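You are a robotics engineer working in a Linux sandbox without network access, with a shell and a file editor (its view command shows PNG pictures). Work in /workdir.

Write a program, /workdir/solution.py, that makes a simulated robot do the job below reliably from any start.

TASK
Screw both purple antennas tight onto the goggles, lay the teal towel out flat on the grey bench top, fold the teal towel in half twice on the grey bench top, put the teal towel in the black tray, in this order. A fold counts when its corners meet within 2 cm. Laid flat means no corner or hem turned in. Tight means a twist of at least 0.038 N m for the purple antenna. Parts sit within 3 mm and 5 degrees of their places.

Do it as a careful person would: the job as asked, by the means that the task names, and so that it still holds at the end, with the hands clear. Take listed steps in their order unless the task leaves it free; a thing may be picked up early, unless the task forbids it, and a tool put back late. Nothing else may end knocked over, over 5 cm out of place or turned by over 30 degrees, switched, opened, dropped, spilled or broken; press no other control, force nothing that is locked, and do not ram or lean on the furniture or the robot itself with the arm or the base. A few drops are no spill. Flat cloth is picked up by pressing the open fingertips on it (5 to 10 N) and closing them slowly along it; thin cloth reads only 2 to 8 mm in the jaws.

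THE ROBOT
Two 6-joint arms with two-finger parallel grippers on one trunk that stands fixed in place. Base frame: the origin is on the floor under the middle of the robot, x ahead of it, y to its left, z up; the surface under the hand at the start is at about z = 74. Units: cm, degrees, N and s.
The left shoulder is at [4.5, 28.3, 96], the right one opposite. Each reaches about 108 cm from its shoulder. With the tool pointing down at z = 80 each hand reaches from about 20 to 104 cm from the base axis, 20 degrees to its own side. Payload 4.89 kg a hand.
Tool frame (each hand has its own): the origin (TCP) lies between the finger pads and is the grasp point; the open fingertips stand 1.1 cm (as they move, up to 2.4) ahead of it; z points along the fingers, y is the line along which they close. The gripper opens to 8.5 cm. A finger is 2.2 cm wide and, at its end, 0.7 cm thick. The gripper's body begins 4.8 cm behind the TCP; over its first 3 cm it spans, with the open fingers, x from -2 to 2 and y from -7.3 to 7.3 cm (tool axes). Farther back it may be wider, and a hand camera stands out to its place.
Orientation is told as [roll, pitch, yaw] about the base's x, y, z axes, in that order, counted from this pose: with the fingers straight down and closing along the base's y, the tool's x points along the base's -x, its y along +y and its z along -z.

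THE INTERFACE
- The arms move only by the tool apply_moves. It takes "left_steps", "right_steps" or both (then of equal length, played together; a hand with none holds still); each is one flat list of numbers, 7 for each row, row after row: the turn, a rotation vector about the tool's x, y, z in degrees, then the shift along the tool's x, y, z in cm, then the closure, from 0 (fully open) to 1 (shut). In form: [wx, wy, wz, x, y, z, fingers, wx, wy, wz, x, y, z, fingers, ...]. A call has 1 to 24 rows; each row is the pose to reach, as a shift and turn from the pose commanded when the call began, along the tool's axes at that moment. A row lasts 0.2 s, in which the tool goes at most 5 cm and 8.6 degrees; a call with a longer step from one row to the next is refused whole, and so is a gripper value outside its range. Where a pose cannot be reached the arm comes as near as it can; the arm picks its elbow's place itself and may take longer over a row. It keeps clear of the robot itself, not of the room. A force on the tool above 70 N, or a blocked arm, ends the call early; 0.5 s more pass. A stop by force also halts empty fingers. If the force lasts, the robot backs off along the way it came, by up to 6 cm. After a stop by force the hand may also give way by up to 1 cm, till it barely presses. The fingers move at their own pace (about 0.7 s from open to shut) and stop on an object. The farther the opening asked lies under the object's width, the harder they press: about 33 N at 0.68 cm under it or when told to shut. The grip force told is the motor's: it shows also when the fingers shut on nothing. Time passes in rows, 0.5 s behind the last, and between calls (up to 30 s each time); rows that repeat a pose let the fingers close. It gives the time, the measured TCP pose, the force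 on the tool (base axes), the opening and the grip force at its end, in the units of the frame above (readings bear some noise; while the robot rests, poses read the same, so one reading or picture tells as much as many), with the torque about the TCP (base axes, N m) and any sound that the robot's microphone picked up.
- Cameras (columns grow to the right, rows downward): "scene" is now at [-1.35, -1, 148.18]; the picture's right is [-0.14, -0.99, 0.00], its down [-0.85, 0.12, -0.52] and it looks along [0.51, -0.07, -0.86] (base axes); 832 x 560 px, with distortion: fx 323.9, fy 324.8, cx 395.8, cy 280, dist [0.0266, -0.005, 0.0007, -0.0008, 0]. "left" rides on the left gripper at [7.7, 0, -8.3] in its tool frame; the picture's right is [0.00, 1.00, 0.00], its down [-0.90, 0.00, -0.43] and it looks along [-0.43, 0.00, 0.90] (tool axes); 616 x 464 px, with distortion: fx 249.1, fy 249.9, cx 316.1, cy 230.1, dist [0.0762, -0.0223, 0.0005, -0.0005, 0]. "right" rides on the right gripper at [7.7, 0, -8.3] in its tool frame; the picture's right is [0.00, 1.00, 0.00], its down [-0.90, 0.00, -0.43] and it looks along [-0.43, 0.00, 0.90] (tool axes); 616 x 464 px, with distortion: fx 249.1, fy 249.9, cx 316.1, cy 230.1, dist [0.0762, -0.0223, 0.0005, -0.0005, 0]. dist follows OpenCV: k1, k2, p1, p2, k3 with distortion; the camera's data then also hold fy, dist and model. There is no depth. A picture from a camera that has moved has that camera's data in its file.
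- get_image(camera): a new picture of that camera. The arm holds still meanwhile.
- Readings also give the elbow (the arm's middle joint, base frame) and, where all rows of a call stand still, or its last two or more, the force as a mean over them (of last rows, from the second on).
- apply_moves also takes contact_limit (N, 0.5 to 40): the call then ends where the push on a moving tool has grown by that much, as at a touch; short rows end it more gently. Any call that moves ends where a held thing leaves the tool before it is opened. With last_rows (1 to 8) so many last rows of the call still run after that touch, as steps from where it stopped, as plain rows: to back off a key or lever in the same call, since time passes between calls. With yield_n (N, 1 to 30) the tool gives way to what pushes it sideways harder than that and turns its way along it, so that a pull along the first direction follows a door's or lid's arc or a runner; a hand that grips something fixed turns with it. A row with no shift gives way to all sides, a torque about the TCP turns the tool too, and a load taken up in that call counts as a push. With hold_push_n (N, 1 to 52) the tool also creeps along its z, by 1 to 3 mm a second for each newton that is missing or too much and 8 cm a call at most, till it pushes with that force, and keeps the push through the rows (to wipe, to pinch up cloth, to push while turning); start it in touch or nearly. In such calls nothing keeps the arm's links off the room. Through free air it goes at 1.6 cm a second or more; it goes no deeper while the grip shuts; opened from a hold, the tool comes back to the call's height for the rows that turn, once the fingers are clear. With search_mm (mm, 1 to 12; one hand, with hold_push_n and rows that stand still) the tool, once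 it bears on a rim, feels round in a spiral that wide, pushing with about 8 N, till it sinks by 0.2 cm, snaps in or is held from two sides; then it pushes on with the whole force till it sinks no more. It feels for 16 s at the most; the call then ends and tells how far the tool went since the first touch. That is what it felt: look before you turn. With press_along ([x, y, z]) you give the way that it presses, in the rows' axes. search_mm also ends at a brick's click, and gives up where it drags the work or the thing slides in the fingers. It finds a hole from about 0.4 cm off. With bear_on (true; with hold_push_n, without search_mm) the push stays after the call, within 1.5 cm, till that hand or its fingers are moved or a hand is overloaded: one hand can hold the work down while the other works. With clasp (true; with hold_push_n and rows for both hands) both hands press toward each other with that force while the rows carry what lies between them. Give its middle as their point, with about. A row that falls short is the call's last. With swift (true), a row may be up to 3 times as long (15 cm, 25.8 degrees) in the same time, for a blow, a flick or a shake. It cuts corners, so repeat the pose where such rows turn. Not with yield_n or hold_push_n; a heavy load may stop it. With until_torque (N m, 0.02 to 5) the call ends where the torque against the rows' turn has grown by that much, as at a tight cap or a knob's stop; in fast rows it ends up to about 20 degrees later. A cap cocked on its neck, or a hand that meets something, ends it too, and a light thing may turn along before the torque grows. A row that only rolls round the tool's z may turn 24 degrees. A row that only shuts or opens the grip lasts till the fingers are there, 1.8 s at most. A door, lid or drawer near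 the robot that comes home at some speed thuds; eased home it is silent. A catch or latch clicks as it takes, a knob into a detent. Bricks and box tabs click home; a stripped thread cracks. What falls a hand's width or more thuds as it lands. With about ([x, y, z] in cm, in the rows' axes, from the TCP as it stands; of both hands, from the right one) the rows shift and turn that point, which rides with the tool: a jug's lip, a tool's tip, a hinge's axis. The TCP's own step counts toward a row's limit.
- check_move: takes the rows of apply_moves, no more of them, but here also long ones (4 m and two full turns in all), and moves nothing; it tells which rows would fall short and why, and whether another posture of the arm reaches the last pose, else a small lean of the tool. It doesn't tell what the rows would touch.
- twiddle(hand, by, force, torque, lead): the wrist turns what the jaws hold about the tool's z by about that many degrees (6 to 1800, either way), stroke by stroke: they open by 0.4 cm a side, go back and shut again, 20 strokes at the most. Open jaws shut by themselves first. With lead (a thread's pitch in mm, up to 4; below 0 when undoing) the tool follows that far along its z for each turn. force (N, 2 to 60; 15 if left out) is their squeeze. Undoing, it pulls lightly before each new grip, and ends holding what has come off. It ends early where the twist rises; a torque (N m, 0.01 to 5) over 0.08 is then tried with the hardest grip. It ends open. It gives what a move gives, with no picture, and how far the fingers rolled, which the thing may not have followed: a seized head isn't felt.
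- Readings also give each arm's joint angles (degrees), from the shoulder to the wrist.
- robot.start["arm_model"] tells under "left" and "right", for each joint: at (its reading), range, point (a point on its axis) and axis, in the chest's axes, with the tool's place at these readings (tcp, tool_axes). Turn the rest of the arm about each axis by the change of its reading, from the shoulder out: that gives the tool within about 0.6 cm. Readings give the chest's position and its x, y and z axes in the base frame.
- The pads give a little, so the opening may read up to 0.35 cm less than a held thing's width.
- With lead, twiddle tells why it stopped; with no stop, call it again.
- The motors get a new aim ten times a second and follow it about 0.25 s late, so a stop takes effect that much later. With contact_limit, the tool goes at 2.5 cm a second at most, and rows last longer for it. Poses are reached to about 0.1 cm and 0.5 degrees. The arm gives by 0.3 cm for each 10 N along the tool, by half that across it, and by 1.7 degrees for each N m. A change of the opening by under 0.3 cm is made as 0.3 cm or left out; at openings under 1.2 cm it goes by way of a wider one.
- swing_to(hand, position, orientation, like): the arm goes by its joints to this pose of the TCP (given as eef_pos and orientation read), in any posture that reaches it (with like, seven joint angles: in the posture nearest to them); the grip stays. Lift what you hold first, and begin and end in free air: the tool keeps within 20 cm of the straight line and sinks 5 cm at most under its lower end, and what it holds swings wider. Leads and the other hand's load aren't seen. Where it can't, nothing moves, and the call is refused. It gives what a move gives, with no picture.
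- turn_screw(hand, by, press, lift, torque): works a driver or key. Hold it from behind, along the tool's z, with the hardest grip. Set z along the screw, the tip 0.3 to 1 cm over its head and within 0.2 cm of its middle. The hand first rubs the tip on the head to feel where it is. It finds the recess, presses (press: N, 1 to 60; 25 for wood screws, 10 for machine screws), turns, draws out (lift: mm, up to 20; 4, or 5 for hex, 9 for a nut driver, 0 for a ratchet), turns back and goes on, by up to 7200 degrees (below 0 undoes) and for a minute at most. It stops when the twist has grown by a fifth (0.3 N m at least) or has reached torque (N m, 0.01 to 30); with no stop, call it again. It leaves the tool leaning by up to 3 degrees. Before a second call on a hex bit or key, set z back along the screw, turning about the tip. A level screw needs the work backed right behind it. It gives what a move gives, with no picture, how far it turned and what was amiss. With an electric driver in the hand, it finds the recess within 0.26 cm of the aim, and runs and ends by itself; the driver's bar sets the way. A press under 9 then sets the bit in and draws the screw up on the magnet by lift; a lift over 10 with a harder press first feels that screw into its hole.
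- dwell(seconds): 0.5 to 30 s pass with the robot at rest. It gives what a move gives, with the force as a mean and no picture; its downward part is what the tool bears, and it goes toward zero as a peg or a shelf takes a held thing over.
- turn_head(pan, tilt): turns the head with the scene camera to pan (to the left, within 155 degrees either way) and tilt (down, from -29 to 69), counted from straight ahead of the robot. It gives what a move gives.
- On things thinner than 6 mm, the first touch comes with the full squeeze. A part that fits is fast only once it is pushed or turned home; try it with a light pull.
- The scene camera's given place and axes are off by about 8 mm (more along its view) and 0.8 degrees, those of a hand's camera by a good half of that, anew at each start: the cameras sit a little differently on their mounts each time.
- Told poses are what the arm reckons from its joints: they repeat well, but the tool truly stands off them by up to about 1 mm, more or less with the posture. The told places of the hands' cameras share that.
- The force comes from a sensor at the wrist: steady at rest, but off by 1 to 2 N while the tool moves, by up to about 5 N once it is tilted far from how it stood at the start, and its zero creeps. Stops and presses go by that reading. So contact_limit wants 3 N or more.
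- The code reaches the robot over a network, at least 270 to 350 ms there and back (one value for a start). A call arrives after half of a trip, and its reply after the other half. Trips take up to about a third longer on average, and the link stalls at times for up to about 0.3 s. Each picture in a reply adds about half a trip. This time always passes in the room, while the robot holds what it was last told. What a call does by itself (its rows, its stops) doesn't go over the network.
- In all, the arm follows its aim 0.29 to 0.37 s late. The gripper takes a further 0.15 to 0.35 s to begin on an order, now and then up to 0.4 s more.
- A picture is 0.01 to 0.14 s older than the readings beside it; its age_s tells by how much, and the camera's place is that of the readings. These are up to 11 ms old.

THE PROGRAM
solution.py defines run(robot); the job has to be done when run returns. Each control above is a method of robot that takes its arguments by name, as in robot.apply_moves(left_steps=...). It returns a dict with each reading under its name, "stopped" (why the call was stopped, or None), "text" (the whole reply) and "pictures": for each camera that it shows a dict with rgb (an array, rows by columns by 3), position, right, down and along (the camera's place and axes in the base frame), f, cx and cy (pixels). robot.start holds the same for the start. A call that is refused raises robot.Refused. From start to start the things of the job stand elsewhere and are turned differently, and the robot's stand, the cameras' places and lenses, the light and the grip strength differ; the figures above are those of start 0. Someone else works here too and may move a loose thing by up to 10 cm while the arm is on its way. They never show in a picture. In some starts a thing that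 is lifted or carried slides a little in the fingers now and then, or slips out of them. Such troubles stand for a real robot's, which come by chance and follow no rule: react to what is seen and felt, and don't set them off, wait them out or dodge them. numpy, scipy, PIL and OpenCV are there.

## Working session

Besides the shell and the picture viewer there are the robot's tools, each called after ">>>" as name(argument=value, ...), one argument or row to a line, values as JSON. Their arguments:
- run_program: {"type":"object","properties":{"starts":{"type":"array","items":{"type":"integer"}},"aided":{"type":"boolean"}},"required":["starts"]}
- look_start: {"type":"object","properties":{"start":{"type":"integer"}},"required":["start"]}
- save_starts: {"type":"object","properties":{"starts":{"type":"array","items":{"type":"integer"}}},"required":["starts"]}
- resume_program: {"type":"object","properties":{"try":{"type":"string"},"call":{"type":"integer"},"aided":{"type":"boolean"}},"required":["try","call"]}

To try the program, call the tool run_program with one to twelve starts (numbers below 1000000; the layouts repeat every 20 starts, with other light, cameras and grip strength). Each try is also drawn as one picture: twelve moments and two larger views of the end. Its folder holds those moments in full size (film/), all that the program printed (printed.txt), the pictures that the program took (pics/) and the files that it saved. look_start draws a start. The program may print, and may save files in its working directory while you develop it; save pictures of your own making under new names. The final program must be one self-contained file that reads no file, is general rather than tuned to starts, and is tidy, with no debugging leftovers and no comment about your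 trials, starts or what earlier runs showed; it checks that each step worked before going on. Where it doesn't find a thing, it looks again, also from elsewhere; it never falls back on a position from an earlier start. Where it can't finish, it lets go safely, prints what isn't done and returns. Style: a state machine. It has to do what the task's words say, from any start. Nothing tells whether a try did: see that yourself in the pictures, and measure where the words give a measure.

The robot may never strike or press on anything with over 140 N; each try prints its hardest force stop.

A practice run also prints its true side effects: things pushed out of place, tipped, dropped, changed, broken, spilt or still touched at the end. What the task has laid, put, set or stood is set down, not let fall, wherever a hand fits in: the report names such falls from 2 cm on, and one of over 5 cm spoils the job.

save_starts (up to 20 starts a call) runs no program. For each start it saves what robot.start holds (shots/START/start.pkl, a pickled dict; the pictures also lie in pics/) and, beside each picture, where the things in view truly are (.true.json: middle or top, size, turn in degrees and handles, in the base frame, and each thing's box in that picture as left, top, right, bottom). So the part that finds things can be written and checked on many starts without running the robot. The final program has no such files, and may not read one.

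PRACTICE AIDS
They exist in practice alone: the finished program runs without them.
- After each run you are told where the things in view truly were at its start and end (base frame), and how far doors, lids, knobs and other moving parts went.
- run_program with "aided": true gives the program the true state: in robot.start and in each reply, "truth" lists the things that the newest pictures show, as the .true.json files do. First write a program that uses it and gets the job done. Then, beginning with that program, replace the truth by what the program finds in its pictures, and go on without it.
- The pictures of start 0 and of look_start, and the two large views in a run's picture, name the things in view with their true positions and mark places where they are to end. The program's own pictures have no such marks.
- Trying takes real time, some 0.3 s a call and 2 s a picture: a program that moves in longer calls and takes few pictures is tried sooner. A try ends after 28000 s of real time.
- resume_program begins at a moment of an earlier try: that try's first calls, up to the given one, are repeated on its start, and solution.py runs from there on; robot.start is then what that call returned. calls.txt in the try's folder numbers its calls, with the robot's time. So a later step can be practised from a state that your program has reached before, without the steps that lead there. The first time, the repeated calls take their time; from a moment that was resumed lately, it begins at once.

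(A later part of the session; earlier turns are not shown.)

```bash
cd /workdir; for s in 0 1 2 4 6 7 8 9 12 14 17 19; do echo "== $s $(head -1 runs/032_start$s/log.txt | cut -c1-32)"; grep -E "^(START|HANG|FOLD|SGRIP|STOWED|FREE|SETBACK|  swap True)" runs/032_start$s/log.txt | sed -e 's/np.float64//g; s/max /m/' | cut -c1-115; done
```

```text
== 0 variant 8 {'lean': (30, 45), 'pa
START Ln(-15.6 21.3 0.3) Lf(13.5 22.0 0.8) Rn(-15.4 -21.2 1.1) Rf(13.7 -21.8 0.3) m52.1 (0.99, 75.1)
  swap True [] [25.9  0.3]
HANG Ln(1.0 -14.1 5.6) Lf(-2.2 14.9 5.8) Rn(1.9 -15.1 5.7) Rf(-0.8 14.3 5.7) m30.3 (0.08, 99.7)
FOLD1 Ln(-0.4 -14.7 0.3) Lf(-0.4 15.1 0.3) Rn(0.3 -15.2 1.3) Rf(0.4 14.6 0.9) m30.3 (0.5, 77.0)
START C(9.6 15.3 0.3) D(10.4 14.8 0.9) A(9.6 -14.5 0.3) B(10.3 -15.0 1.3) m30.3 (0.5, 77.0)
HANG C(1.9 1.7 1.8) D(2.4 -0.6 6.7) A(-1.8 -0.2 5.7) B(-2.6 -0.8 6.2) m5.1 (0.1, 94.2)
FOLD2 C(3.7 1.9 0.3) D(-0.8 -0.6 1.6) A(-0.5 -0.4 0.3) B(-2.5 -0.9 0.3) m6.8 (0.29, 77.4)
SGRIP C(1.2 0.8 1.0) D(-1.3 -0.6 4.7) A(-0.7 -0.6 2.7) B(0.7 0.3 0.9) m2.8 (0.24, 80.5)
STOWED C(2.3 0.7 0.5) D(2.8 -0.6 3.8) A(2.9 -0.1 1.5) B(-7.9 0.1 0.7) m10.8 (0.2, 81.1)
FREE C(0.9 1.5 0.7) D(4.2 -0.7 0.7) A(2.9 -1.1 0.7) B(-8.2 0.4 0.7) m12.4 (0.23, 80.8)
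== 1 variant 5 {'lean': (45, 45), 'pa
START Ln(-15.2 21.2 0.3) Lf(14.1 21.9 0.7) Rn(-15.2 -21.6 0.8) Rf(14.2 -22.0 0.5) m52.4 (1.0, 74.8)
HANG Ln(1.0 14.8 5.7) Lf(0.6 -14.8 5.8) Rn(-0.3 14.8 5.8) Rf(-1.3 -14.8 5.9) m29.7 (0.08, 99.7)
FOLD1 Ln(0.5 14.7 1.1) Lf(0.5 -14.8 1.6) Rn(-0.5 15.0 0.3) Rf(-0.5 -14.8 0.3) m29.8 (0.5, 77.3)
START C(9.1 15.0 0.3) D(10.1 14.7 1.1) A(9.1 -14.8 0.3) B(10.1 -14.8 1.6) m29.8 (0.5, 77.3)
HANG C(0.6 0.8 5.1) D(2.5 -0.6 6.2) A(-0.6 0.4 5.3) B(-2.4 -0.7 6.1) m4.9 (0.1, 94.3)
FOLD2 C(1.0 1.0 0.6) D(-0.0 -1.1 1.9) A(0.4 0.6 0.6) B(-1.2 -0.6 0.3) m2.7 (0.27, 77.4)
SGRIP C(0.5 0.6 1.0) D(0.4 -0.9 2.3) A(-0.0 0.2 0.9) B(-0.9 0.0 1.2) m1.5 (0.22, 80.7)
STOWED C(-0.2 0.6 1.3) D(0.6 -0.4 1.7) A(-0.2 0.1 1.1) B(-0.3 -0.3 0.7) m1.3 (0.22, 80.1)
FREE C(-0.9 1.1 0.9) D(1.9 0.4 0.7) A(-0.6 -0.2 0.7) B(-0.5 -1.5 0.7) m3.1 (0.25, 78.3)
== 2 variant 4 {'lean': (30, 45), 'pa
START Ln(-12.5 22.3 0.3) Lf(16.5 20.8 0.3) Rn(-15.1 -21.3 0.6) Rf(14.3 -21.7 0.3) m52.6 (0.98, 74.7)
  swap True [] [25.8 -1.1]
HANG Ln(0.6 -14.2 6.0) Lf(-2.8 14.3 5.7) Rn(2.1 -14.7 5.7) Rf(0.0 14.5 5.7) m29.4 (0.08, 101.3)
FOLD1 Ln(-0.6 -14.7 0.6) Lf(-0.3 14.8 0.3) Rn(0.5 -14.9 1.2) Rf(0.5 15.0 0.7) m29.9 (0.51, 77.7)
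START C(10.3 15.1 0.7) D(9.5 14.9 0.3) A(9.2 -14.6 0.6) B(10.3 -14.8 1.2) m29.9 (0.51, 77.7)
HANG C(1.8 -1.4 5.8) D(1.8 0.9 3.4) A(-1.2 1.7 3.7) B(-2.3 -1.2 6.3) m4.6 (0.09, 94.2)
FOLD2 C(-0.8 -1.2 0.3) D(1.9 1.1 0.9) A(1.4 1.2 0.3) B(-2.6 -1.1 0.3) m5.0 (0.3, 78.2)
SGRIP C(-0.3 -2.2 5.2) D(0.6 1.1 1.4) A(0.3 1.5 1.0) B(-0.5 -0.2 2.7) m3.7 (0.24, 81.1)
STOWED C(1.9 -0.8 4.4) D(-0.5 0.8 1.2) A(-1.0 0.9 0.7) B(-0.3 -0.9 1.7) m3.3 (0.23, 80.1)
FREE C(1.0 -1.7 0.7) D(-0.5 1.8 1.2) A(-0.7 2.0 0.7) B(0.1 -2.1 0.7) m4.2 (0.27, 78.4)
== 4 variant 4 {'lean': (30, 45), 'pa
START Ln(-15.9 21.3 0.3) Lf(13.3 21.7 0.3) Rn(-15.9 -21.3 1.1) Rf(13.0 -22.0 0.4) m52.1 (0.98, 75.1)
HANG Ln(0.7 14.6 5.7) Lf(0.3 -14.4 5.8) Rn(-0.6 14.7 5.8) Rf(-0.5 -14.8 5.6) m29.5 (0.07, 99.7)
FOLD1 Ln(0.7 14.7 0.6) Lf(0.5 -14.8 0.7) Rn(-0.6 14.9 0.3) Rf(-0.5 -14.9 0.3) m29.8 (0.49, 76.7)
START C(8.5 15.1 0.3) D(9.8 14.9 0.6) A(8.6 -14.7 0.3) B(9.6 -14.6 0.7) m29.8 (0.49, 76.7)
HANG C(1.0 0.5 4.3) D(2.2 -0.5 6.7) A(-1.5 -0.0 5.6) B(-1.9 0.1 6.1) m4.1 (0.12, 94.0)
FOLD2 C(1.8 0.5 0.3) D(-0.1 -0.7 1.5) A(0.0 -0.1 0.3) B(-1.7 0.1 0.3) m3.5 (0.27, 78.6)
SGRIP C(0.6 0.0 2.1) D(0.0 -1.0 4.4) A(0.0 0.3 2.4) B(-0.6 0.6 3.8) m1.7 (0.22, 81.3)
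STOWED C(-0.1 0.7 0.8) D(1.0 -0.1 3.4) A(-0.4 -0.1 1.4) B(-0.5 -0.6 2.6) m1.7 (0.2, 80.3)
FREE C(0.1 2.5 0.7) D(1.6 0.1 2.1) A(-1.1 -0.9 0.7) B(-0.6 -1.8 1.8) m4.4 (0.24, 79.0)
== 6 variant 3 {'lean': (45, 53), 'pa
START Ln(-15.2 21.5 0.3) Lf(14.0 21.9 0.3) Rn(-15.3 -21.2 0.3) Rf(13.9 -22.0 0.3) m52.3 (0.99, 74.9)
HANG Ln(1.5 15.1 5.6) Lf(-1.0 -14.4 5.8) Rn(1.0 14.2 5.6) Rf(-1.5 -14.8 5.6) m30.1 (0.08, 101.3)
FOLD1 Ln(0.2 15.1 0.8) Lf(0.2 -14.7 0.6) Rn(0.0 14.8 0.3) Rf(-0.5 -15.0 0.3) m30.1 (0.51, 75.9)
START C(10.6 15.0 0.8) D(10.4 14.7 0.3) A(10.6 -14.8 0.6) B(9.9 -15.1 0.3) m30.1 (0.51, 75.9)
HANG C(0.6 -1.0 5.8) D(2.2 1.2 3.9) A(-1.7 -1.2 6.6) B(-1.2 0.9 3.5) m4.6 (0.1, 94.1)
FOLD2 C(-0.8 -1.0 0.4) D(1.7 1.0 1.3) A(-2.5 -1.0 0.8) B(1.5 0.9 0.3) m4.7 (0.28, 78.2)
SGRIP C(-0.5 -1.4 4.1) D(1.1 0.9 2.0) A(-1.0 -0.6 4.2) B(0.3 0.9 1.1) m2.8 (0.23, 81.1)
STOWED C(1.1 -0.6 4.0) D(-0.8 1.0 1.8) A(0.2 -1.0 3.6) B(-0.6 0.5 1.4) m2.5 (0.2, 80.5)
FREE C(1.3 -1.2 2.1) D(-0.7 2.1 1.2) A(-0.1 -2.6 2.7) B(-0.7 1.8 0.7) m4.7 (0.24, 79.2)
== 7 variant 11 {'lean': (45, 53), 'p
START Ln(-15.8 20.9 1.0) Lf(13.5 21.9 0.3) Rn(-15.8 -21.6 0.7) Rf(13.4 -22.0 0.3) m52.4 (0.99, 75.0)
  swap True [] [26.   0.2]
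HANG Ln(0.7 -15.0 5.7) Lf(-1.6 14.4 5.5) Rn(1.8 -14.5 5.6) Rf(-0.8 14.9 5.7) m29.9 (0.07, 101.3)
FOLD1 Ln(-0.4 -15.3 0.3) Lf(-0.4 14.6 0.3) Rn(0.3 -14.5 1.3) Rf(0.3 15.2 0.7) m30.5 (0.54, 75.7)
START C(10.3 14.7 0.7) D(9.6 14.1 0.3) A(10.3 -15.0 1.3) B(9.6 -15.8 0.3) m30.5 (0.54, 75.7)
HANG C(2.5 -0.5 5.8) D(1.8 0.2 5.3) A(-2.3 -0.4 5.8) B(-2.0 0.6 3.6) m4.8 (0.1, 94.0)
FOLD2 C(-0.7 -0.7 1.5) D(0.4 0.5 1.6) A(-1.4 -0.3 0.3) B(1.7 0.6 0.3) m3.2 (0.28, 78.0)
SGRIP C(-0.2 -0.8 5.7) D(-0.1 0.5 3.4) A(-0.4 -0.1 2.8) B(0.6 0.5 1.0) m1.5 (0.21, 81.5)
STOWED C(0.6 -0.5 5.2) D(-0.2 -0.2 2.7) A(-0.2 -0.6 2.0) B(-0.1 1.1 1.8) m1.7 (0.2, 80.9)
FREE C(0.8 -0.9 2.9) D(-0.4 0.3 1.8) A(-0.2 -1.2 1.1) B(-0.1 1.9 0.7) m3.1 (0.24, 79.2)
== 8 variant 7 {'lean': (45, 53), 'pa
START Ln(-13.2 21.9 0.3) Lf(15.9 21.1 0.3) Rn(-14.2 -21.9 0.3) Rf(14.9 -21.8 0.3) m52.5 (0.98, 74.8)
  swap True [] [25.7  0. ]
HANG Ln(-0.0 -14.5 5.5) Lf(-1.2 14.8 5.8) Rn(2.0 -14.9 5.6) Rf(-0.7 14.5 5.5) m29.9 (0.07, 100.9)
FOLD1 Ln(-0.4 -14.7 0.3) Lf(-0.5 15.2 0.5) Rn(0.3 -15.2 0.8) Rf(0.4 14.6 0.6) m30.4 (0.52, 75.8)
START C(9.7 15.3 0.5) D(10.6 14.7 0.6) A(9.8 -14.6 0.3) B(10.5 -15.1 0.8) m30.4 (0.52, 75.8)
HANG C(1.8 0.8 3.4) D(1.3 -0.9 5.8) A(-1.0 0.3 5.5) B(-2.1 -0.2 5.6) m4.0 (0.09, 94.2)
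SETBACK a move was stopped: the arm fell short t 186.4 [47.53, 28.26, 79.56] [53.4, 0.1, -90.3] F [1.8, 1.8, -1.3] 
== 9 variant 9 {'lean': (45, 45), 'pa
== 12 variant 10 {'lean': (30, 53), 'p
START Ln(-15.4 21.2 0.3) Lf(14.1 21.5 0.3) Rn(-16.2 -21.2 0.3) Rf(12.7 -22.3 0.5) m52.4 (0.98, 74.8)
  swap True [] [25.6 -0.6]
HANG Ln(-0.1 -15.3 7.8) Lf(-0.4 14.0 5.5) Rn(0.0 -14.2 5.6) Rf(0.5 15.5 5.6) m30.8 (0.09, 101.3)
FOLD1 Ln(-1.7 -15.7 0.3) Lf(0.3 14.1 0.3) Rn(0.9 -14.2 0.7) Rf(0.6 15.7 0.8) m31.5 (0.53, 77.1)
START C(10.2 13.8 0.3) D(10.5 15.4 0.8) A(8.2 -16.0 0.3) B(10.8 -14.5 0.7) m31.5 (0.53, 77.2)
HANG C(1.7 -0.0 5.2) D(2.2 -0.8 5.5) A(-1.9 1.6 3.9) B(-2.0 -0.7 6.3) m4.8 (0.1, 93.8)
SETBACK a move was stopped: the arm fell short t 219.8 [50.14, 32.88, 77.78] [52.7, -0.1, -90.0] F [1.1, -0.5, -0.6
== 14 variant 1 {'lean': (45, 45), 'pa
== 17 variant 2 {'lean': (30, 53), 'pa
START Ln(-12.1 22.2 0.9) Lf(16.7 20.8 0.5) Rn(-14.9 -21.3 0.5) Rf(14.0 -21.7 0.3) m52.6 (0.98, 75.1)
HANG Ln(1.1 14.4 6.0) Lf(1.9 -14.8 5.6) Rn(-1.8 15.0 5.8) Rf(-1.2 -14.7 5.7) m30.0 (0.08, 101.2)
FOLD1 Ln(1.7 14.7 0.9) Lf(2.2 -15.0 0.3) Rn(-2.2 15.0 0.3) Rf(-1.8 -14.7 0.3) m30.3 (0.5, 75.8)
START C(6.1 15.0 0.3) D(10.0 14.7 0.9) A(6.5 -14.7 0.3) B(10.5 -15.0 0.3) m30.3 (0.5, 75.8)
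HANG C(1.0 1.0 5.3) D(2.7 -1.2 6.6) A(-0.9 1.0 5.2) B(-2.7 -0.9 5.8) m5.4 (0.12, 94.4)
FOLD2 C(0.8 1.0 1.4) D(0.2 -0.3 2.8) A(0.2 -0.3 1.4) B(-1.2 -0.4 0.5) m2.4 (0.27, 77.5)
SGRIP C(0.3 0.9 2.7) D(0.1 -0.6 5.2) A(-0.0 -0.2 2.8) B(-0.4 -0.3 2.9) m1.5 (0.22, 81.8)
STOWED C(-0.8 0.3 1.6) D(0.6 0.1 4.1) A(-0.2 -0.0 1.8) B(0.3 -0.3 2.1) m1.4 (0.21, 80.8)
FREE C(-0.4 0.3 1.8) D(1.4 1.1 4.5) A(-0.2 -0.6 1.4) B(-0.9 -0.8 1.1) m3.0 (0.24, 80.6)
== 19 variant 10 {'lean': (30, 53), 'p
SETBACK a move was stopped: stopped in row 1 (right hand): the held thing left the tool; the commanded pose is now 
```

```bash
cd /workdir; ls; ls src dev; wc -l src/*; cat src/a_head.py src/b_view.py
```

```text
__pycache__
dev
pics
runs
shots
solution.py
src
start0
v
dev:
base0.py
before_scene.py
build.sh
col.py
crop.py
e1.py
e10.py
e11.py
e12.py
e13.py
e14.py
e15.py
e16.py
e17.py
e18.py
e19.py
e2.py
e20.py
e21.py
e3.py
e4.py
e5.py
e6.py
e7.py
e8.py
e9.py
f2.py
f3.py
fix.py
g_towel_029.py
g_towel_old.py
last.sh
lg.sh
load.py
lookpics.py
looks.py
mont.py
nth.py
pick.py
t1.py
t2.py
t3.py
t4.py
t5.py
t_mount.py
t_mount2.py
util.py

src:
a_head.py
b_view.py
c_arms.py
d_cloth.py
g_towel.py
   81 src/a_head.py
  126 src/b_view.py
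  160 src/c_arms.py
  151 src/d_cloth.py
  313 src/g_towel.py
  831 total
"""Screw two antennas onto video goggles, then spread, fold and stow a towel.

Lengths are in cm, angles in degrees, forces in N; places are in the base frame.
"""
import itertools

import cv2
import numpy as np
from scipy import ndimage, optimize, spatial
from scipy.spatial.transform import Rotation

LEFT, RIGHT = "left", "right"
HANDS = (LEFT, RIGHT)
SIDE = {LEFT: 1.0, RIGHT: -1.0}
UP = np.array([0.0, 0.0, 1.0])
FINGERS_DOWN = np.diag([-1.0, 1.0, -1.0])

# The gripper.
JAW_MAX = 8.5
PAD_HALF_WIDTH = 1.1
TIP_OPEN, TIP_SHUT = 1.1, 2.4
CAMERA_OUT = 7.7

# The arm: from the TCP to the wrist, the wrist's two offsets, and the two long links nearly stretched.
HAND_LENGTH, WRIST_BACK, WRIST_OFFSET, ARM_SPAN = 24.2, 10.0, 13.4, 80.0

# The things of the job.
TOWEL_LONG, TOWEL_SHORT, CLOTH = 43.8, 29.4, 0.3


class Setback(Exception):
    """A step did not work; the state machine decides how to go on."""


# ---------------------------------------------------------------- geometry

def wrap(angle, period=360.0):
    return (angle + period / 2) % period - period / 2


def norm(v):
    return float(np.linalg.norm(v))


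def unit(v):
    return np.asarray(v, float) / max(norm(v), 1e-9)


def azimuth(v):
    return float(np.degrees(np.arctan2(v[1], v[0])))


def heading(angle):
    return np.array([np.cos(np.radians(angle)), np.sin(np.radians(angle))])


def at(xy, z):
    return np.array([xy[0], xy[1], z], float)


def turn(axis, angle):
    return Rotation.from_rotvec(unit(axis) * angle, degrees=True).as_matrix()


def attitude(yaw=0.0, tilt=0.0, toward=0.0):
    """Tool axes: turned by yaw, the fingers tilted from straight down toward an azimuth."""
    return turn(at(heading(toward - 90.0), 0.0), tilt) @ turn(UP, yaw) @ FINGERS_DOWN


def split_attitude(axes):
    """The yaw and the tilt (a level rotation vector) that make up these tool axes."""
    axis = np.cross(UP, -axes[:, 2])
    tilt = unit(axis) * np.degrees(np.arctan2(norm(axis), -axes[2, 2]))
    level = Rotation.from_rotvec(-tilt, degrees=True).as_matrix() @ axes @ FINGERS_DOWN
    return azimuth(level[:, 0]), tilt


def tip_length(opening):
    """How far the fingertips stand ahead of the TCP."""
    return TIP_SHUT - (TIP_SHUT - TIP_OPEN) * (opening / JAW_MAX) ** 2.2


# ---------------------------------------------------------------- pictures

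# Each paint as a direction in the plane of (log R/G, log B/G), with the spread
# of that direction and the least strength that counts.
PAINTS = {
    "teal": (181.0, 13.0, 0.30),
    "purple": (61.0, 20.0, 0.40),
    "gold": (-77.0, 10.0, 0.38),
    "wood": (-57.0, 11.0, 0.24),
    "orange": (-40.0, 14.0, 0.50),
}


class View:
    """A picture with its camera; mount corrects the camera's told pose."""

    def __init__(self, picture, mount=None):
        self.rgb = picture["rgb"]
        self.lens = np.array([[picture["f"], 0, picture["cx"]],
                              [0, picture.get("fy", picture["f"]), picture["cy"]], [0, 0, 1.0]])
        self.dist = np.array(picture.get("dist", np.zeros(5)), float)
        told = np.column_stack([picture["right"], picture["down"], picture["along"]])
        self.axes = Rotation.from_matrix(told).as_matrix()
        self.position = np.array(picture["position"], float)
        if mount is not None:
            self.position = self.position + self.axes @ mount[:3]
            self.axes = self.axes @ Rotation.from_rotvec(mount[3:], degrees=True).as_matrix()
        smooth = cv2.GaussianBlur(self.rgb.astype(np.float32), (0, 0), 0.8) + 6.0
        self.light = smooth.mean(axis=2)
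        self.chroma = np.log(smooth[..., [0, 2]] / smooth[..., 1:2])
        grey = (np.linalg.norm(self.chroma, axis=2) < 0.25) & (self.light > 55) & (self.light < 235)
        self.grey = 120.0
        if grey.sum() > 2000:
            self.chroma -= np.median(self.chroma[grey], axis=0)
            self.grey = float(np.median(self.light[grey]))

    def pixels(self, in_camera):
        """Pixels of points given in the camera's own axes."""
        depth = np.maximum(in_camera[..., 2], 1e-3)
        x, y = in_camera[..., 0] / depth, in_camera[..., 1] / depth
        k1, k2, p1, p2, k3 = self.dist
        r2 = np.minimum(x * x + y * y, 3.5)
        gain = 1 + r2 * (k1 + r2 * (k2 + r2 * k3))
        u = x * gain + 2 * p1 * x * y + p2 * (r2 + 2 * x * x)
        v = y * gain + 2 * p2 * x * y + p1 * (r2 + 2 * y * y)
        return np.stack([u, v], axis=-1) * np.diag(self.lens)[:2] + self.lens[:2, 2]

    def project(self, points):
        return self.pixels((np.asarray(points, float) - self.position) @ self.axes)

    def rays(self, pixels):
        flat = cv2.undistortPoints(np.array(pixels, float).reshape(-1, 1, 2), self.lens, self.dist)
        return np.column_stack([flat.reshape(-1, 2), np.ones(len(flat))]) @ self.axes.T

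    def on_plane(self, pixels, z):
        """The places (x, y) at height z that these pixels show."""
        rays = self.rays(pixels)
        reach = (z - self.position[2]) / np.minimum(rays[:, 2:], -1e-3)
        return (self.position + rays * reach)[:, :2]

    def paint(self, name):
        direction, spread, least = PAINTS[name]
        a, b = self.chroma[..., 0], self.chroma[..., 1]
        off = np.abs(wrap(np.degrees(np.arctan2(b, a)) - direction))
        return (off < spread) & (np.hypot(a, b) > least) & (self.light > 0.2 * self.grey)

    def blobs(self, name, least):
        """The pixels (column, row) of each patch of a paint, the largest first."""
        mask = cv2.morphologyEx(self.paint(name).astype(np.uint8), cv2.MORPH_CLOSE, np.ones((3, 3), np.uint8))
        labels, count = ndimage.label(ndimage.binary_fill_holes(mask))
        sizes = np.bincount(labels.ravel())
        order = sorted((k for k in range(1, count + 1) if sizes[k] >= least), key=lambda k: -sizes[k])
        return [np.argwhere(labels == k)[:, ::-1].astype(float) for k in order]


def sample(image, pixels):
    """Values of an image between its pixels."""
    return ndimage.map_coordinates(image, [pixels[..., 1], pixels[..., 0]], order=1, mode="nearest")


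def pad_outline(opening):
    """Points on the rims of the two open pads, with the way out of the pad, in the tool frame."""
    points, outward = [], []
    for y in (-opening / 2, opening / 2):
        for x in np.linspace(-0.75, 0.75, 10):
            points.append((x, y, TIP_OPEN))
            outward.append((0, 0, 1))
        for z in np.linspace(TIP_OPEN - 3.3, TIP_OPEN - 0.5, 10):
            points += [(-PAD_HALF_WIDTH, y, z), (PAD_HALF_WIDTH, y, z)]
            outward += [(-1, 0, 0), (1, 0, 0)]
    return np.array(points, float), np.array(outward, float)


def fit_mount(view, tcp, axes, opening):
    """The hand camera's mounting error (shift, turn) from where it sees the pads; also the fit's contrast."""
    points, outward = pad_outline(opening)
    rim = (points @ axes.T + tcp - view.position) @ view.axes
    beyond = rim + 0.01 * outward @ axes.T @ view.axes
    along = view.pixels(rim + 0.01 * np.cross(outward, (0, 1, 0)) @ axes.T @ view.axes) - view.pixels(rim)
    normal = np.stack([-along[:, 1], along[:, 0]], axis=1) / np.linalg.norm(along, axis=1, keepdims=True)
    normal *= np.sign(np.sum(normal * (view.pixels(beyond) - view.pixels(rim)), axis=1))[:, None]

    def contrast(pixels, image, step):
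        inside, outside = sample(image, pixels - step * normal), sample(image, pixels + step * normal)
        return (outside - inside) / (outside + inside)

    steps = np.arange(-1.5, 1.51, 0.1)
    shifts = np.stack(np.meshgrid(steps[3:-3], steps[3:-3], steps, indexing="ij"), axis=-1).reshape(-1, 3)
    scores = np.minimum(contrast(view.pixels(rim - shifts[:, None]), view.light, 2.5), 0.3).mean(axis=1)
    mount = np.concatenate([shifts[np.argmax(scores)], np.zeros(3)])

    def seen(m):
        return view.pixels((rim - m[:3]) @ Rotation.from_rotvec(m[3:], degrees=True).as_matrix())

    offsets = np.arange(-4.0, 4.01, 0.1)
    for _ in range(2):
        probes = seen(mount) + offsets[:, None, None] * normal
        slope = sample(view.light, probes + normal) - sample(view.light, probes - normal)
        edges = probes[np.argmax(slope, axis=0), np.arange(len(rim))]
        mount = optimize.least_squares(
            lambda m: np.concatenate([np.sum((seen(m) - edges) * normal, axis=1) / 0.3, m[3:] / (0.15, 0.15, 0.5)]),
            mount, loss="soft_l1").x
    misfit = np.abs(np.sum((seen(mount) - edges) * normal, axis=1))
    return mount, float(np.mean(misfit < 0.8))
```

```bash
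cd /workdir; cat src/c_arms.py src/d_cloth.py
```

```text
# ---------------------------------------------------------------- the arms

class Pose:
    """A place and attitude of a TCP, with the jaws' opening."""

    def __init__(self, position, axes, opening):
        self.position, self.axes, self.opening = np.array(position, float), axes, float(opening)

    def but(self, position=None, axes=None, opening=None, shift=(0, 0, 0)):
        return Pose((self.position if position is None else np.array(position, float)) + shift,
                    self.axes if axes is None else axes, self.opening if opening is None else opening)


class Arms:
    """Moves the two hands between poses of the base frame and takes their pictures."""

    def __init__(self, robot):
        self.robot = robot
        self.reading = robot.dwell(seconds=0.5)
        self.aim = {hand: self.measured(hand) for hand in HANDS}
        self.mount = {}
        self.root = {hand: np.array([6.0, 42.0 * SIDE[hand], 0.0]) + self.reading["chest position"] for hand in HANDS}

    def measured(self, hand, opening=None):
        axes = Rotation.from_euler("xyz", self.reading[hand + "_orientation"], degrees=True).as_matrix()
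        return Pose(self.reading[hand + "_eef_pos"], axes @ FINGERS_DOWN,
                    min(self.width(hand), JAW_MAX) if opening is None else opening)

    def width(self, hand):
        return self.reading[hand + "_gripper_width"]

    def force(self, hand):
        return np.array(self.reading[hand + "_ft_force"], float)

    def yaw(self, hand):
        return split_attitude(self.aim[hand].axes)[0]

    def facing(self, hand, position):
        """The yaw at which the wrist stands in the middle of its range."""
        out = position[:2] - self.root[hand][:2]
        return azimuth(out) + SIDE[hand] * np.degrees(np.arcsin(min(1.0, WRIST_OFFSET / norm(out))))

    def wrist_turn(self, hand, position, yaw):
        return wrap(yaw - self.facing(hand, position))

    def easier_yaw(self, hand, place, yaw, later_place=None, later_turn=0.0):
        """The yaw or its opposite, whichever leaves the wrist more room here and after a later turn."""
        swing = 0.0 if later_place is None else wrap(self.facing(hand, later_place) - self.facing(hand, place))

        def strain(choice):
            now = self.wrist_turn(hand, place, choice)
            return max(abs(now), abs(now + later_turn - swing))

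        return min((yaw, yaw + 180.0), key=strain)

    def reaches(self, hand, position, axes=FINGERS_DOWN):
        wrist = position - HAND_LENGTH * axes[:, 2]
        across = at(heading(self.facing(hand, wrist) + 90.0), 0.0)
        wrist = wrist + WRIST_BACK * unit(np.cross(across, axes[:, 2])) + SIDE[hand] * WRIST_OFFSET * across
        return norm(wrist - self.root[hand]) < ARM_SPAN

    def upright(self, hand, position, yaw, opening):
        """A pose with the fingers down, or leaning outward as little as the arm's reach demands."""
        position = np.array(position, float)
        for tilt in range(0, 65, 5):
            axes = attitude(yaw, tilt, self.facing(hand, position))
            if self.reaches(hand, position, axes):
                return Pose(position, axes, opening)
        raise Setback("a place is out of reach")

    def paths(self, goals, step, least=1):
        """Rows that lead the hands through their poses in step, the wrists staying within their range."""
        goals = {hand: goal if isinstance(goal, list) else [goal] for hand, goal in goals.items()}
        rows, last = {hand: [] for hand in goals}, dict(self.aim)
        for k in range(max(map(len, goals.values()))):
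            legs, count = {}, least
            for hand, poses in goals.items():
                goal = poses[min(k, len(poses) - 1)]
                start, end = self.coordinates(hand, last[hand]), self.coordinates(hand, goal)
                legs[hand], last[hand] = (start, end - start), goal
                shift, rotation = norm((end - start)[:3]), norm((end - start)[3:6])
                only_rolls = len(goals) == 1 and norm((end - start)[:5]) < 1e-6
                count = max(count, int(np.ceil(max(shift / step, rotation / (22.0 if only_rolls else 7.6)))))
            for hand, (start, change) in legs.items():
                for q in start + change * np.arange(1, count + 1)[:, None] / count:
                    lean = Rotation.from_rotvec([q[3], q[4], 0], degrees=True).as_matrix()
                    rows[hand].append(Pose(q[:3], lean @ attitude(q[5]), q[6] if least > 1 else last[hand].opening))
        return rows

    def coordinates(self, hand, pose):
        yaw, tilt = split_attitude(pose.axes)
        yaw = self.facing(hand, pose.position) + self.wrist_turn(hand, pose.position, yaw)
        return np.concatenate([pose.position, tilt[:2], [yaw, pose.opening]])

    def numbers(self, hand, rows):
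        base, flat = self.aim[hand], []
        for row in rows:
            flat += [*Rotation.from_matrix(base.axes.T @ row.axes).as_rotvec(degrees=True),
                     *(base.axes.T @ (row.position - base.position)), np.clip(1 - row.opening / JAW_MAX, 0, 1)]
        return [float(value) for value in flat]

    def note(self, reply, hands=()):
        """Take in a reply; the named hands are aimed anew at where they stand."""
        self.reading = reply
        for hand in hands:
            self.aim[hand] = self.measured(hand, self.aim[hand].opening)
        return reply

    def rest(self, seconds=0.5, hands=()):
        self.note(self.robot.dwell(seconds=seconds), hands)

    def miss(self, hand, pose):
        """How far the hand stands from a pose: cm, degrees."""
        now = self.measured(hand)
        return np.array([norm(now.position - pose.position),
                         np.degrees(Rotation.from_matrix(now.axes.T @ pose.axes).magnitude())])

    def play(self, rows, **options):
        """Play the hands' rows together; returns why they ended early, or None."""
        length = len(next(iter(rows.values())))
        size = int(np.ceil(length / np.ceil(length / 24)))
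        for first in range(0, length, size):
            part = {hand: poses[first:first + size] for hand, poses in rows.items()}
            steps = {hand + "_steps": self.numbers(hand, poses) for hand, poses in part.items()}
            self.reading = reply = self.robot.apply_moves(**steps, **options)
            self.aim.update({hand: poses[-1] for hand, poses in part.items()})
            stopped = reply["stopped"]
            if stopped or "hold_push_n" in options:
                self.note(reply, part)
            elif any(np.any(self.miss(hand, self.aim[hand]) > (1.2, 4.0)) for hand in part):
                self.note(reply, part)
                stopped = "the arm fell short"
            if stopped:
                log("STOP", stopped[:140], reply["text"][:0 if "left the tool" in stopped else 900].replace("\n", " | "))  # dev
                return stopped
        return None

    def move(self, goals, step=4.5):
        """Move through free air; goals maps each hand to a pose or a list of poses."""
        stopped = self.play(self.paths(goals, step))
        if stopped:
            raise Setback("a move was stopped: " + stopped)

    def settle(self, goals):
        """Stand at these poses exactly, whatever the last touch left in the arms' aim."""
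        for _ in range(3):
            off = [hand for hand, pose in goals.items() if np.any(self.miss(hand, pose) > (0.12, 0.6))]
            if not off:
                return
            self.rest(hands=off)
            self.move({hand: goals[hand] for hand in off})

    def jaws(self, openings, rows=1, **options):
        goals = {hand: self.aim[hand].but(opening=width) for hand, width in openings.items()}
        return self.play(self.paths(goals, 1.0, least=rows), **options)

    def view(self, camera):
        return View(self.robot.get_image(camera=camera)["pictures"][camera], self.mount.get(camera))


# ---------------------------------------------------------------- seeing the towel

class Corner:
    """A tip of the towel's outline, with the way into the cloth."""

    def __init__(self, tip, inward, angle=90.0):
        self.tip, self.inward, self.angle = np.array(tip, float), unit(inward), angle


class Towel:
    """What one picture shows of the towel as it lies at a height."""

    SPACING = 0.1

    def __init__(self, view, z):
        self.view, self.z = view, z
        paint = cv2.morphologyEx(view.paint("teal").astype(np.uint8), cv2.MORPH_CLOSE, np.ones((3, 3), np.uint8))
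        paint = cv2.GaussianBlur(cv2.morphologyEx(paint, cv2.MORPH_OPEN, np.ones((3, 3), np.uint8)) * 255, (0, 0), 0.9)
        fine = cv2.resize(paint, None, fx=3, fy=3, interpolation=cv2.INTER_LINEAR) > 175
        contours = cv2.findContours(fine.astype(np.uint8), cv2.RETR_EXTERNAL, cv2.CHAIN_APPROX_NONE)[0]
        contours = [c for c in contours if cv2.contourArea(c) > 2000]
        if not contours:
            raise Setback("the towel is not in view")
        pixels = (max(contours, key=cv2.contourArea)[:, 0] - 1.0) / 3
        self.whole = bool(np.all(pixels > 2) and np.all(pixels < np.array(paint.shape[::-1]) - 3))
        ring = view.on_plane(pixels, z)
        self.area = cv2.contourArea(ring.astype(np.float32), oriented=True)
        if self.area < 0:
            ring, self.area = ring[::-1], -self.area
        ring = ndimage.gaussian_filter1d(ring, 2.0, axis=0, mode="wrap")
        arc = np.concatenate([[0], np.cumsum(np.minimum(np.linalg.norm(np.diff(ring, axis=0), axis=1), 2.0))])
        even = np.arange(0, arc[-1], self.SPACING)
        self.ring = np.column_stack([np.interp(even, arc, ring[:, 0]), np.interp(even, arc, ring[:, 1])])
        self.middle = (self.ring.min(axis=0) + self.ring.max(axis=0)) / 2

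    def distance(self, points):
        """How far points lie from the outline."""
        return spatial.cKDTree(self.ring).query(points)[0]

    def corners(self, chord=4.0):
        """The outline's outward corners."""
        count = int(chord / self.SPACING)
        ahead, behind = np.roll(self.ring, -count, axis=0) - self.ring, np.roll(self.ring, count, axis=0) - self.ring
        first = np.degrees(np.arctan2(ahead[:, 1], ahead[:, 0]))
        angle = (np.degrees(np.arctan2(behind[:, 1], behind[:, 0])) - first) % 360
        sharpest = angle == ndimage.minimum_filter1d(angle, 2 * count + 1, mode="wrap")
        return [Corner(self.ring[k], heading(first[k] + angle[k] / 2), angle[k])
                for k in np.flatnonzero(sharpest & (angle < 135))]

    def corner_near(self, expected, within=3.0):
        """The tip that points the same way as an expected corner and lies near it."""
        offsets = self.ring - expected.tip
        near = offsets[np.linalg.norm(offsets, axis=1) < within + 3.0]
        if len(near) > 20:
            across = heading(azimuth(expected.inward) + 90)
            depth = near @ expected.inward
            cap = near[depth < depth.min() + 1.2] @ across
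            tip = expected.tip + depth.min() * expected.inward + (cap.min() + cap.max()) / 2 * across
            if norm(tip - expected.tip) < within and np.ptp(cap) < 7.0:
                return Corner(tip, expected.inward, expected.angle)
        raise Setback("a corner of the towel is not where it was")

    def frame(self):
        """The corners, anticlockwise, of the four straight sides that fit the outline best."""
        box = cv2.boxPoints(cv2.minAreaRect(self.ring.astype(np.float32))).astype(float)
        if cv2.contourArea(box.astype(np.float32), oriented=True) < 0:
            box = box[::-1]
        lines = []
        for start, end in zip(box, np.roll(box, -1, axis=0)):
            along, inward = unit(end - start), heading(azimuth(end - start) + 90)
            run, depth = (self.ring - start) @ along / norm(end - start), (self.ring - start) @ inward
            side = (run > 0.15) & (run < 0.85) & (depth < 4.0)
            slope, gap = np.polyfit(run[side], depth[side], 1) if side.sum() > 20 else (0.0, 0.0)
            lines.append((start + gap * inward, end - start + slope * inward))
        return np.array([p + u * np.linalg.solve(np.column_stack([u, -v]), q - p)[0]
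                         for (p, u), (q, v) in zip(lines[-1:] + lines[:-1], lines)])

    def misfit(self, frame):
        """How far the outline strays from a frame at the worst, corners included."""
        border = frame.astype(np.float32)
        stray = max(abs(cv2.pointPolygonTest(border, tuple(map(float, p)), True)) for p in self.ring[::5])
        return max(stray, self.distance(frame).max() - 0.3)

    def shade(self, places):
        """How much darker the cloth is at these places than around them."""
        brightness = np.log(self.view.light)
        points = np.concatenate([places, np.full(places.shape[:-1] + (1,), self.z)], axis=-1)
        return sample(ndimage.gaussian_filter(brightness, 4.0) - brightness, self.view.project(points))

    def hem_shows(self, start, end):
        """The share of a line along which a hem shows, as the outline or as a shadow on cloth below."""
        line = start + np.linspace(0.1, 0.9, 40)[:, None] * (end - start)
        strip = line[:, None] + np.linspace(-2.8, 2.8, 29)[:, None] * heading(azimuth(end - start) + 90)
        inside = self.distance(strip) > 0.8
        return float(np.mean(((self.shade(strip) * inside).max(axis=1) > 0.03) | (self.distance(line) < 1.6)))

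    def creased(self, frame, margin=2.2):
        """The area within a frame, away from its sides, that the shadows of hems and creases cover."""
        first, second = frame[1] - frame[0], frame[3] - frame[0]
        a, b = np.meshgrid(*(np.arange(margin, norm(side) - margin, 0.25) / norm(side) for side in (first, second)))
        places = frame[0] + a[..., None] * first + b[..., None] * second
        places += (a * b)[..., None] * (frame[2] - frame[1] - second)
        return float(np.sum(self.shade(places) > 0.04)) * 0.25 ** 2

    def lies_as(self, short, long, slack):
        """Whether the outline is that of a smooth rectangle of this size."""
        frame = self.frame()
        sides = np.sort(sides_of(frame))
        return bool(np.all(np.abs(sides - (short, short, long, long)) < 2 * slack) and self.misfit(frame) < slack)

    def lies_flat(self):
        return (self.lies_as(TOWEL_SHORT, TOWEL_LONG, 1.4) and self.area > 0.95 * TOWEL_SHORT * TOWEL_LONG
                and self.creased(self.frame()) < 2.0)

    def soundest_hem(self):
        """Of a nearly open towel, the corners of the long side that is least cut short."""
        frame = self.frame()
        corners = [corner_of(frame, k) for k in range(4)]
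        for corner in corners:
            corner.tip = self.ring[np.argmin(self.ring @ corner.inward)]
        gaps = np.maximum(self.distance(frame), 1.3)
        k = min(range(4), key=lambda k: max(gaps[k], gaps[(k + 1) % 4])
                + 0.5 * abs(norm(corners[k].tip - corners[(k + 1) % 4].tip) - TOWEL_LONG))
        return corners[k], corners[(k + 1) % 4]

    def long_hems(self):
        """Pairs of corners that a long hem joins, the cloth to the left of the way from first to second."""
        corners, hems = self.corners(), []
        for first, second in itertools.permutations(corners, 2):
            way = azimuth(second.tip - first.tip)
            leans = wrap(azimuth(first.inward) - way), wrap(way + 180 - azimuth(second.inward))
            fits = abs(norm(second.tip - first.tip) - TOWEL_LONG) < 3.5 and all(-5 < lean < 75 for lean in leans)
            if fits and any(c.angle > 75 and abs(lean - c.angle / 2) < 14 for c, lean in zip((first, second), leans)):
                hems.append((self.hem_shows(first.tip, second.tip), first, second))
        return sorted(hems, key=lambda hem: -hem[0])


def sides_of(frame):
    return np.linalg.norm(np.roll(frame, -1, axis=0) - frame, axis=1)


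def corner_of(frame, k):
    return Corner(frame[k % 4], unit(frame[(k + 1) % 4] - frame[k % 4]) + unit(frame[(k - 1) % 4] - frame[k % 4]))


def right_end(frame, length):
    """The index of the frame's corner that begins its right-hand end, an end between sides of this length."""
    ends = [k for k in range(4) if abs(sides_of(frame)[k - 1] - length) < 3.5]
    return min(ends, key=lambda k: frame[k, 1] + frame[(k + 1) % 4, 1])
```

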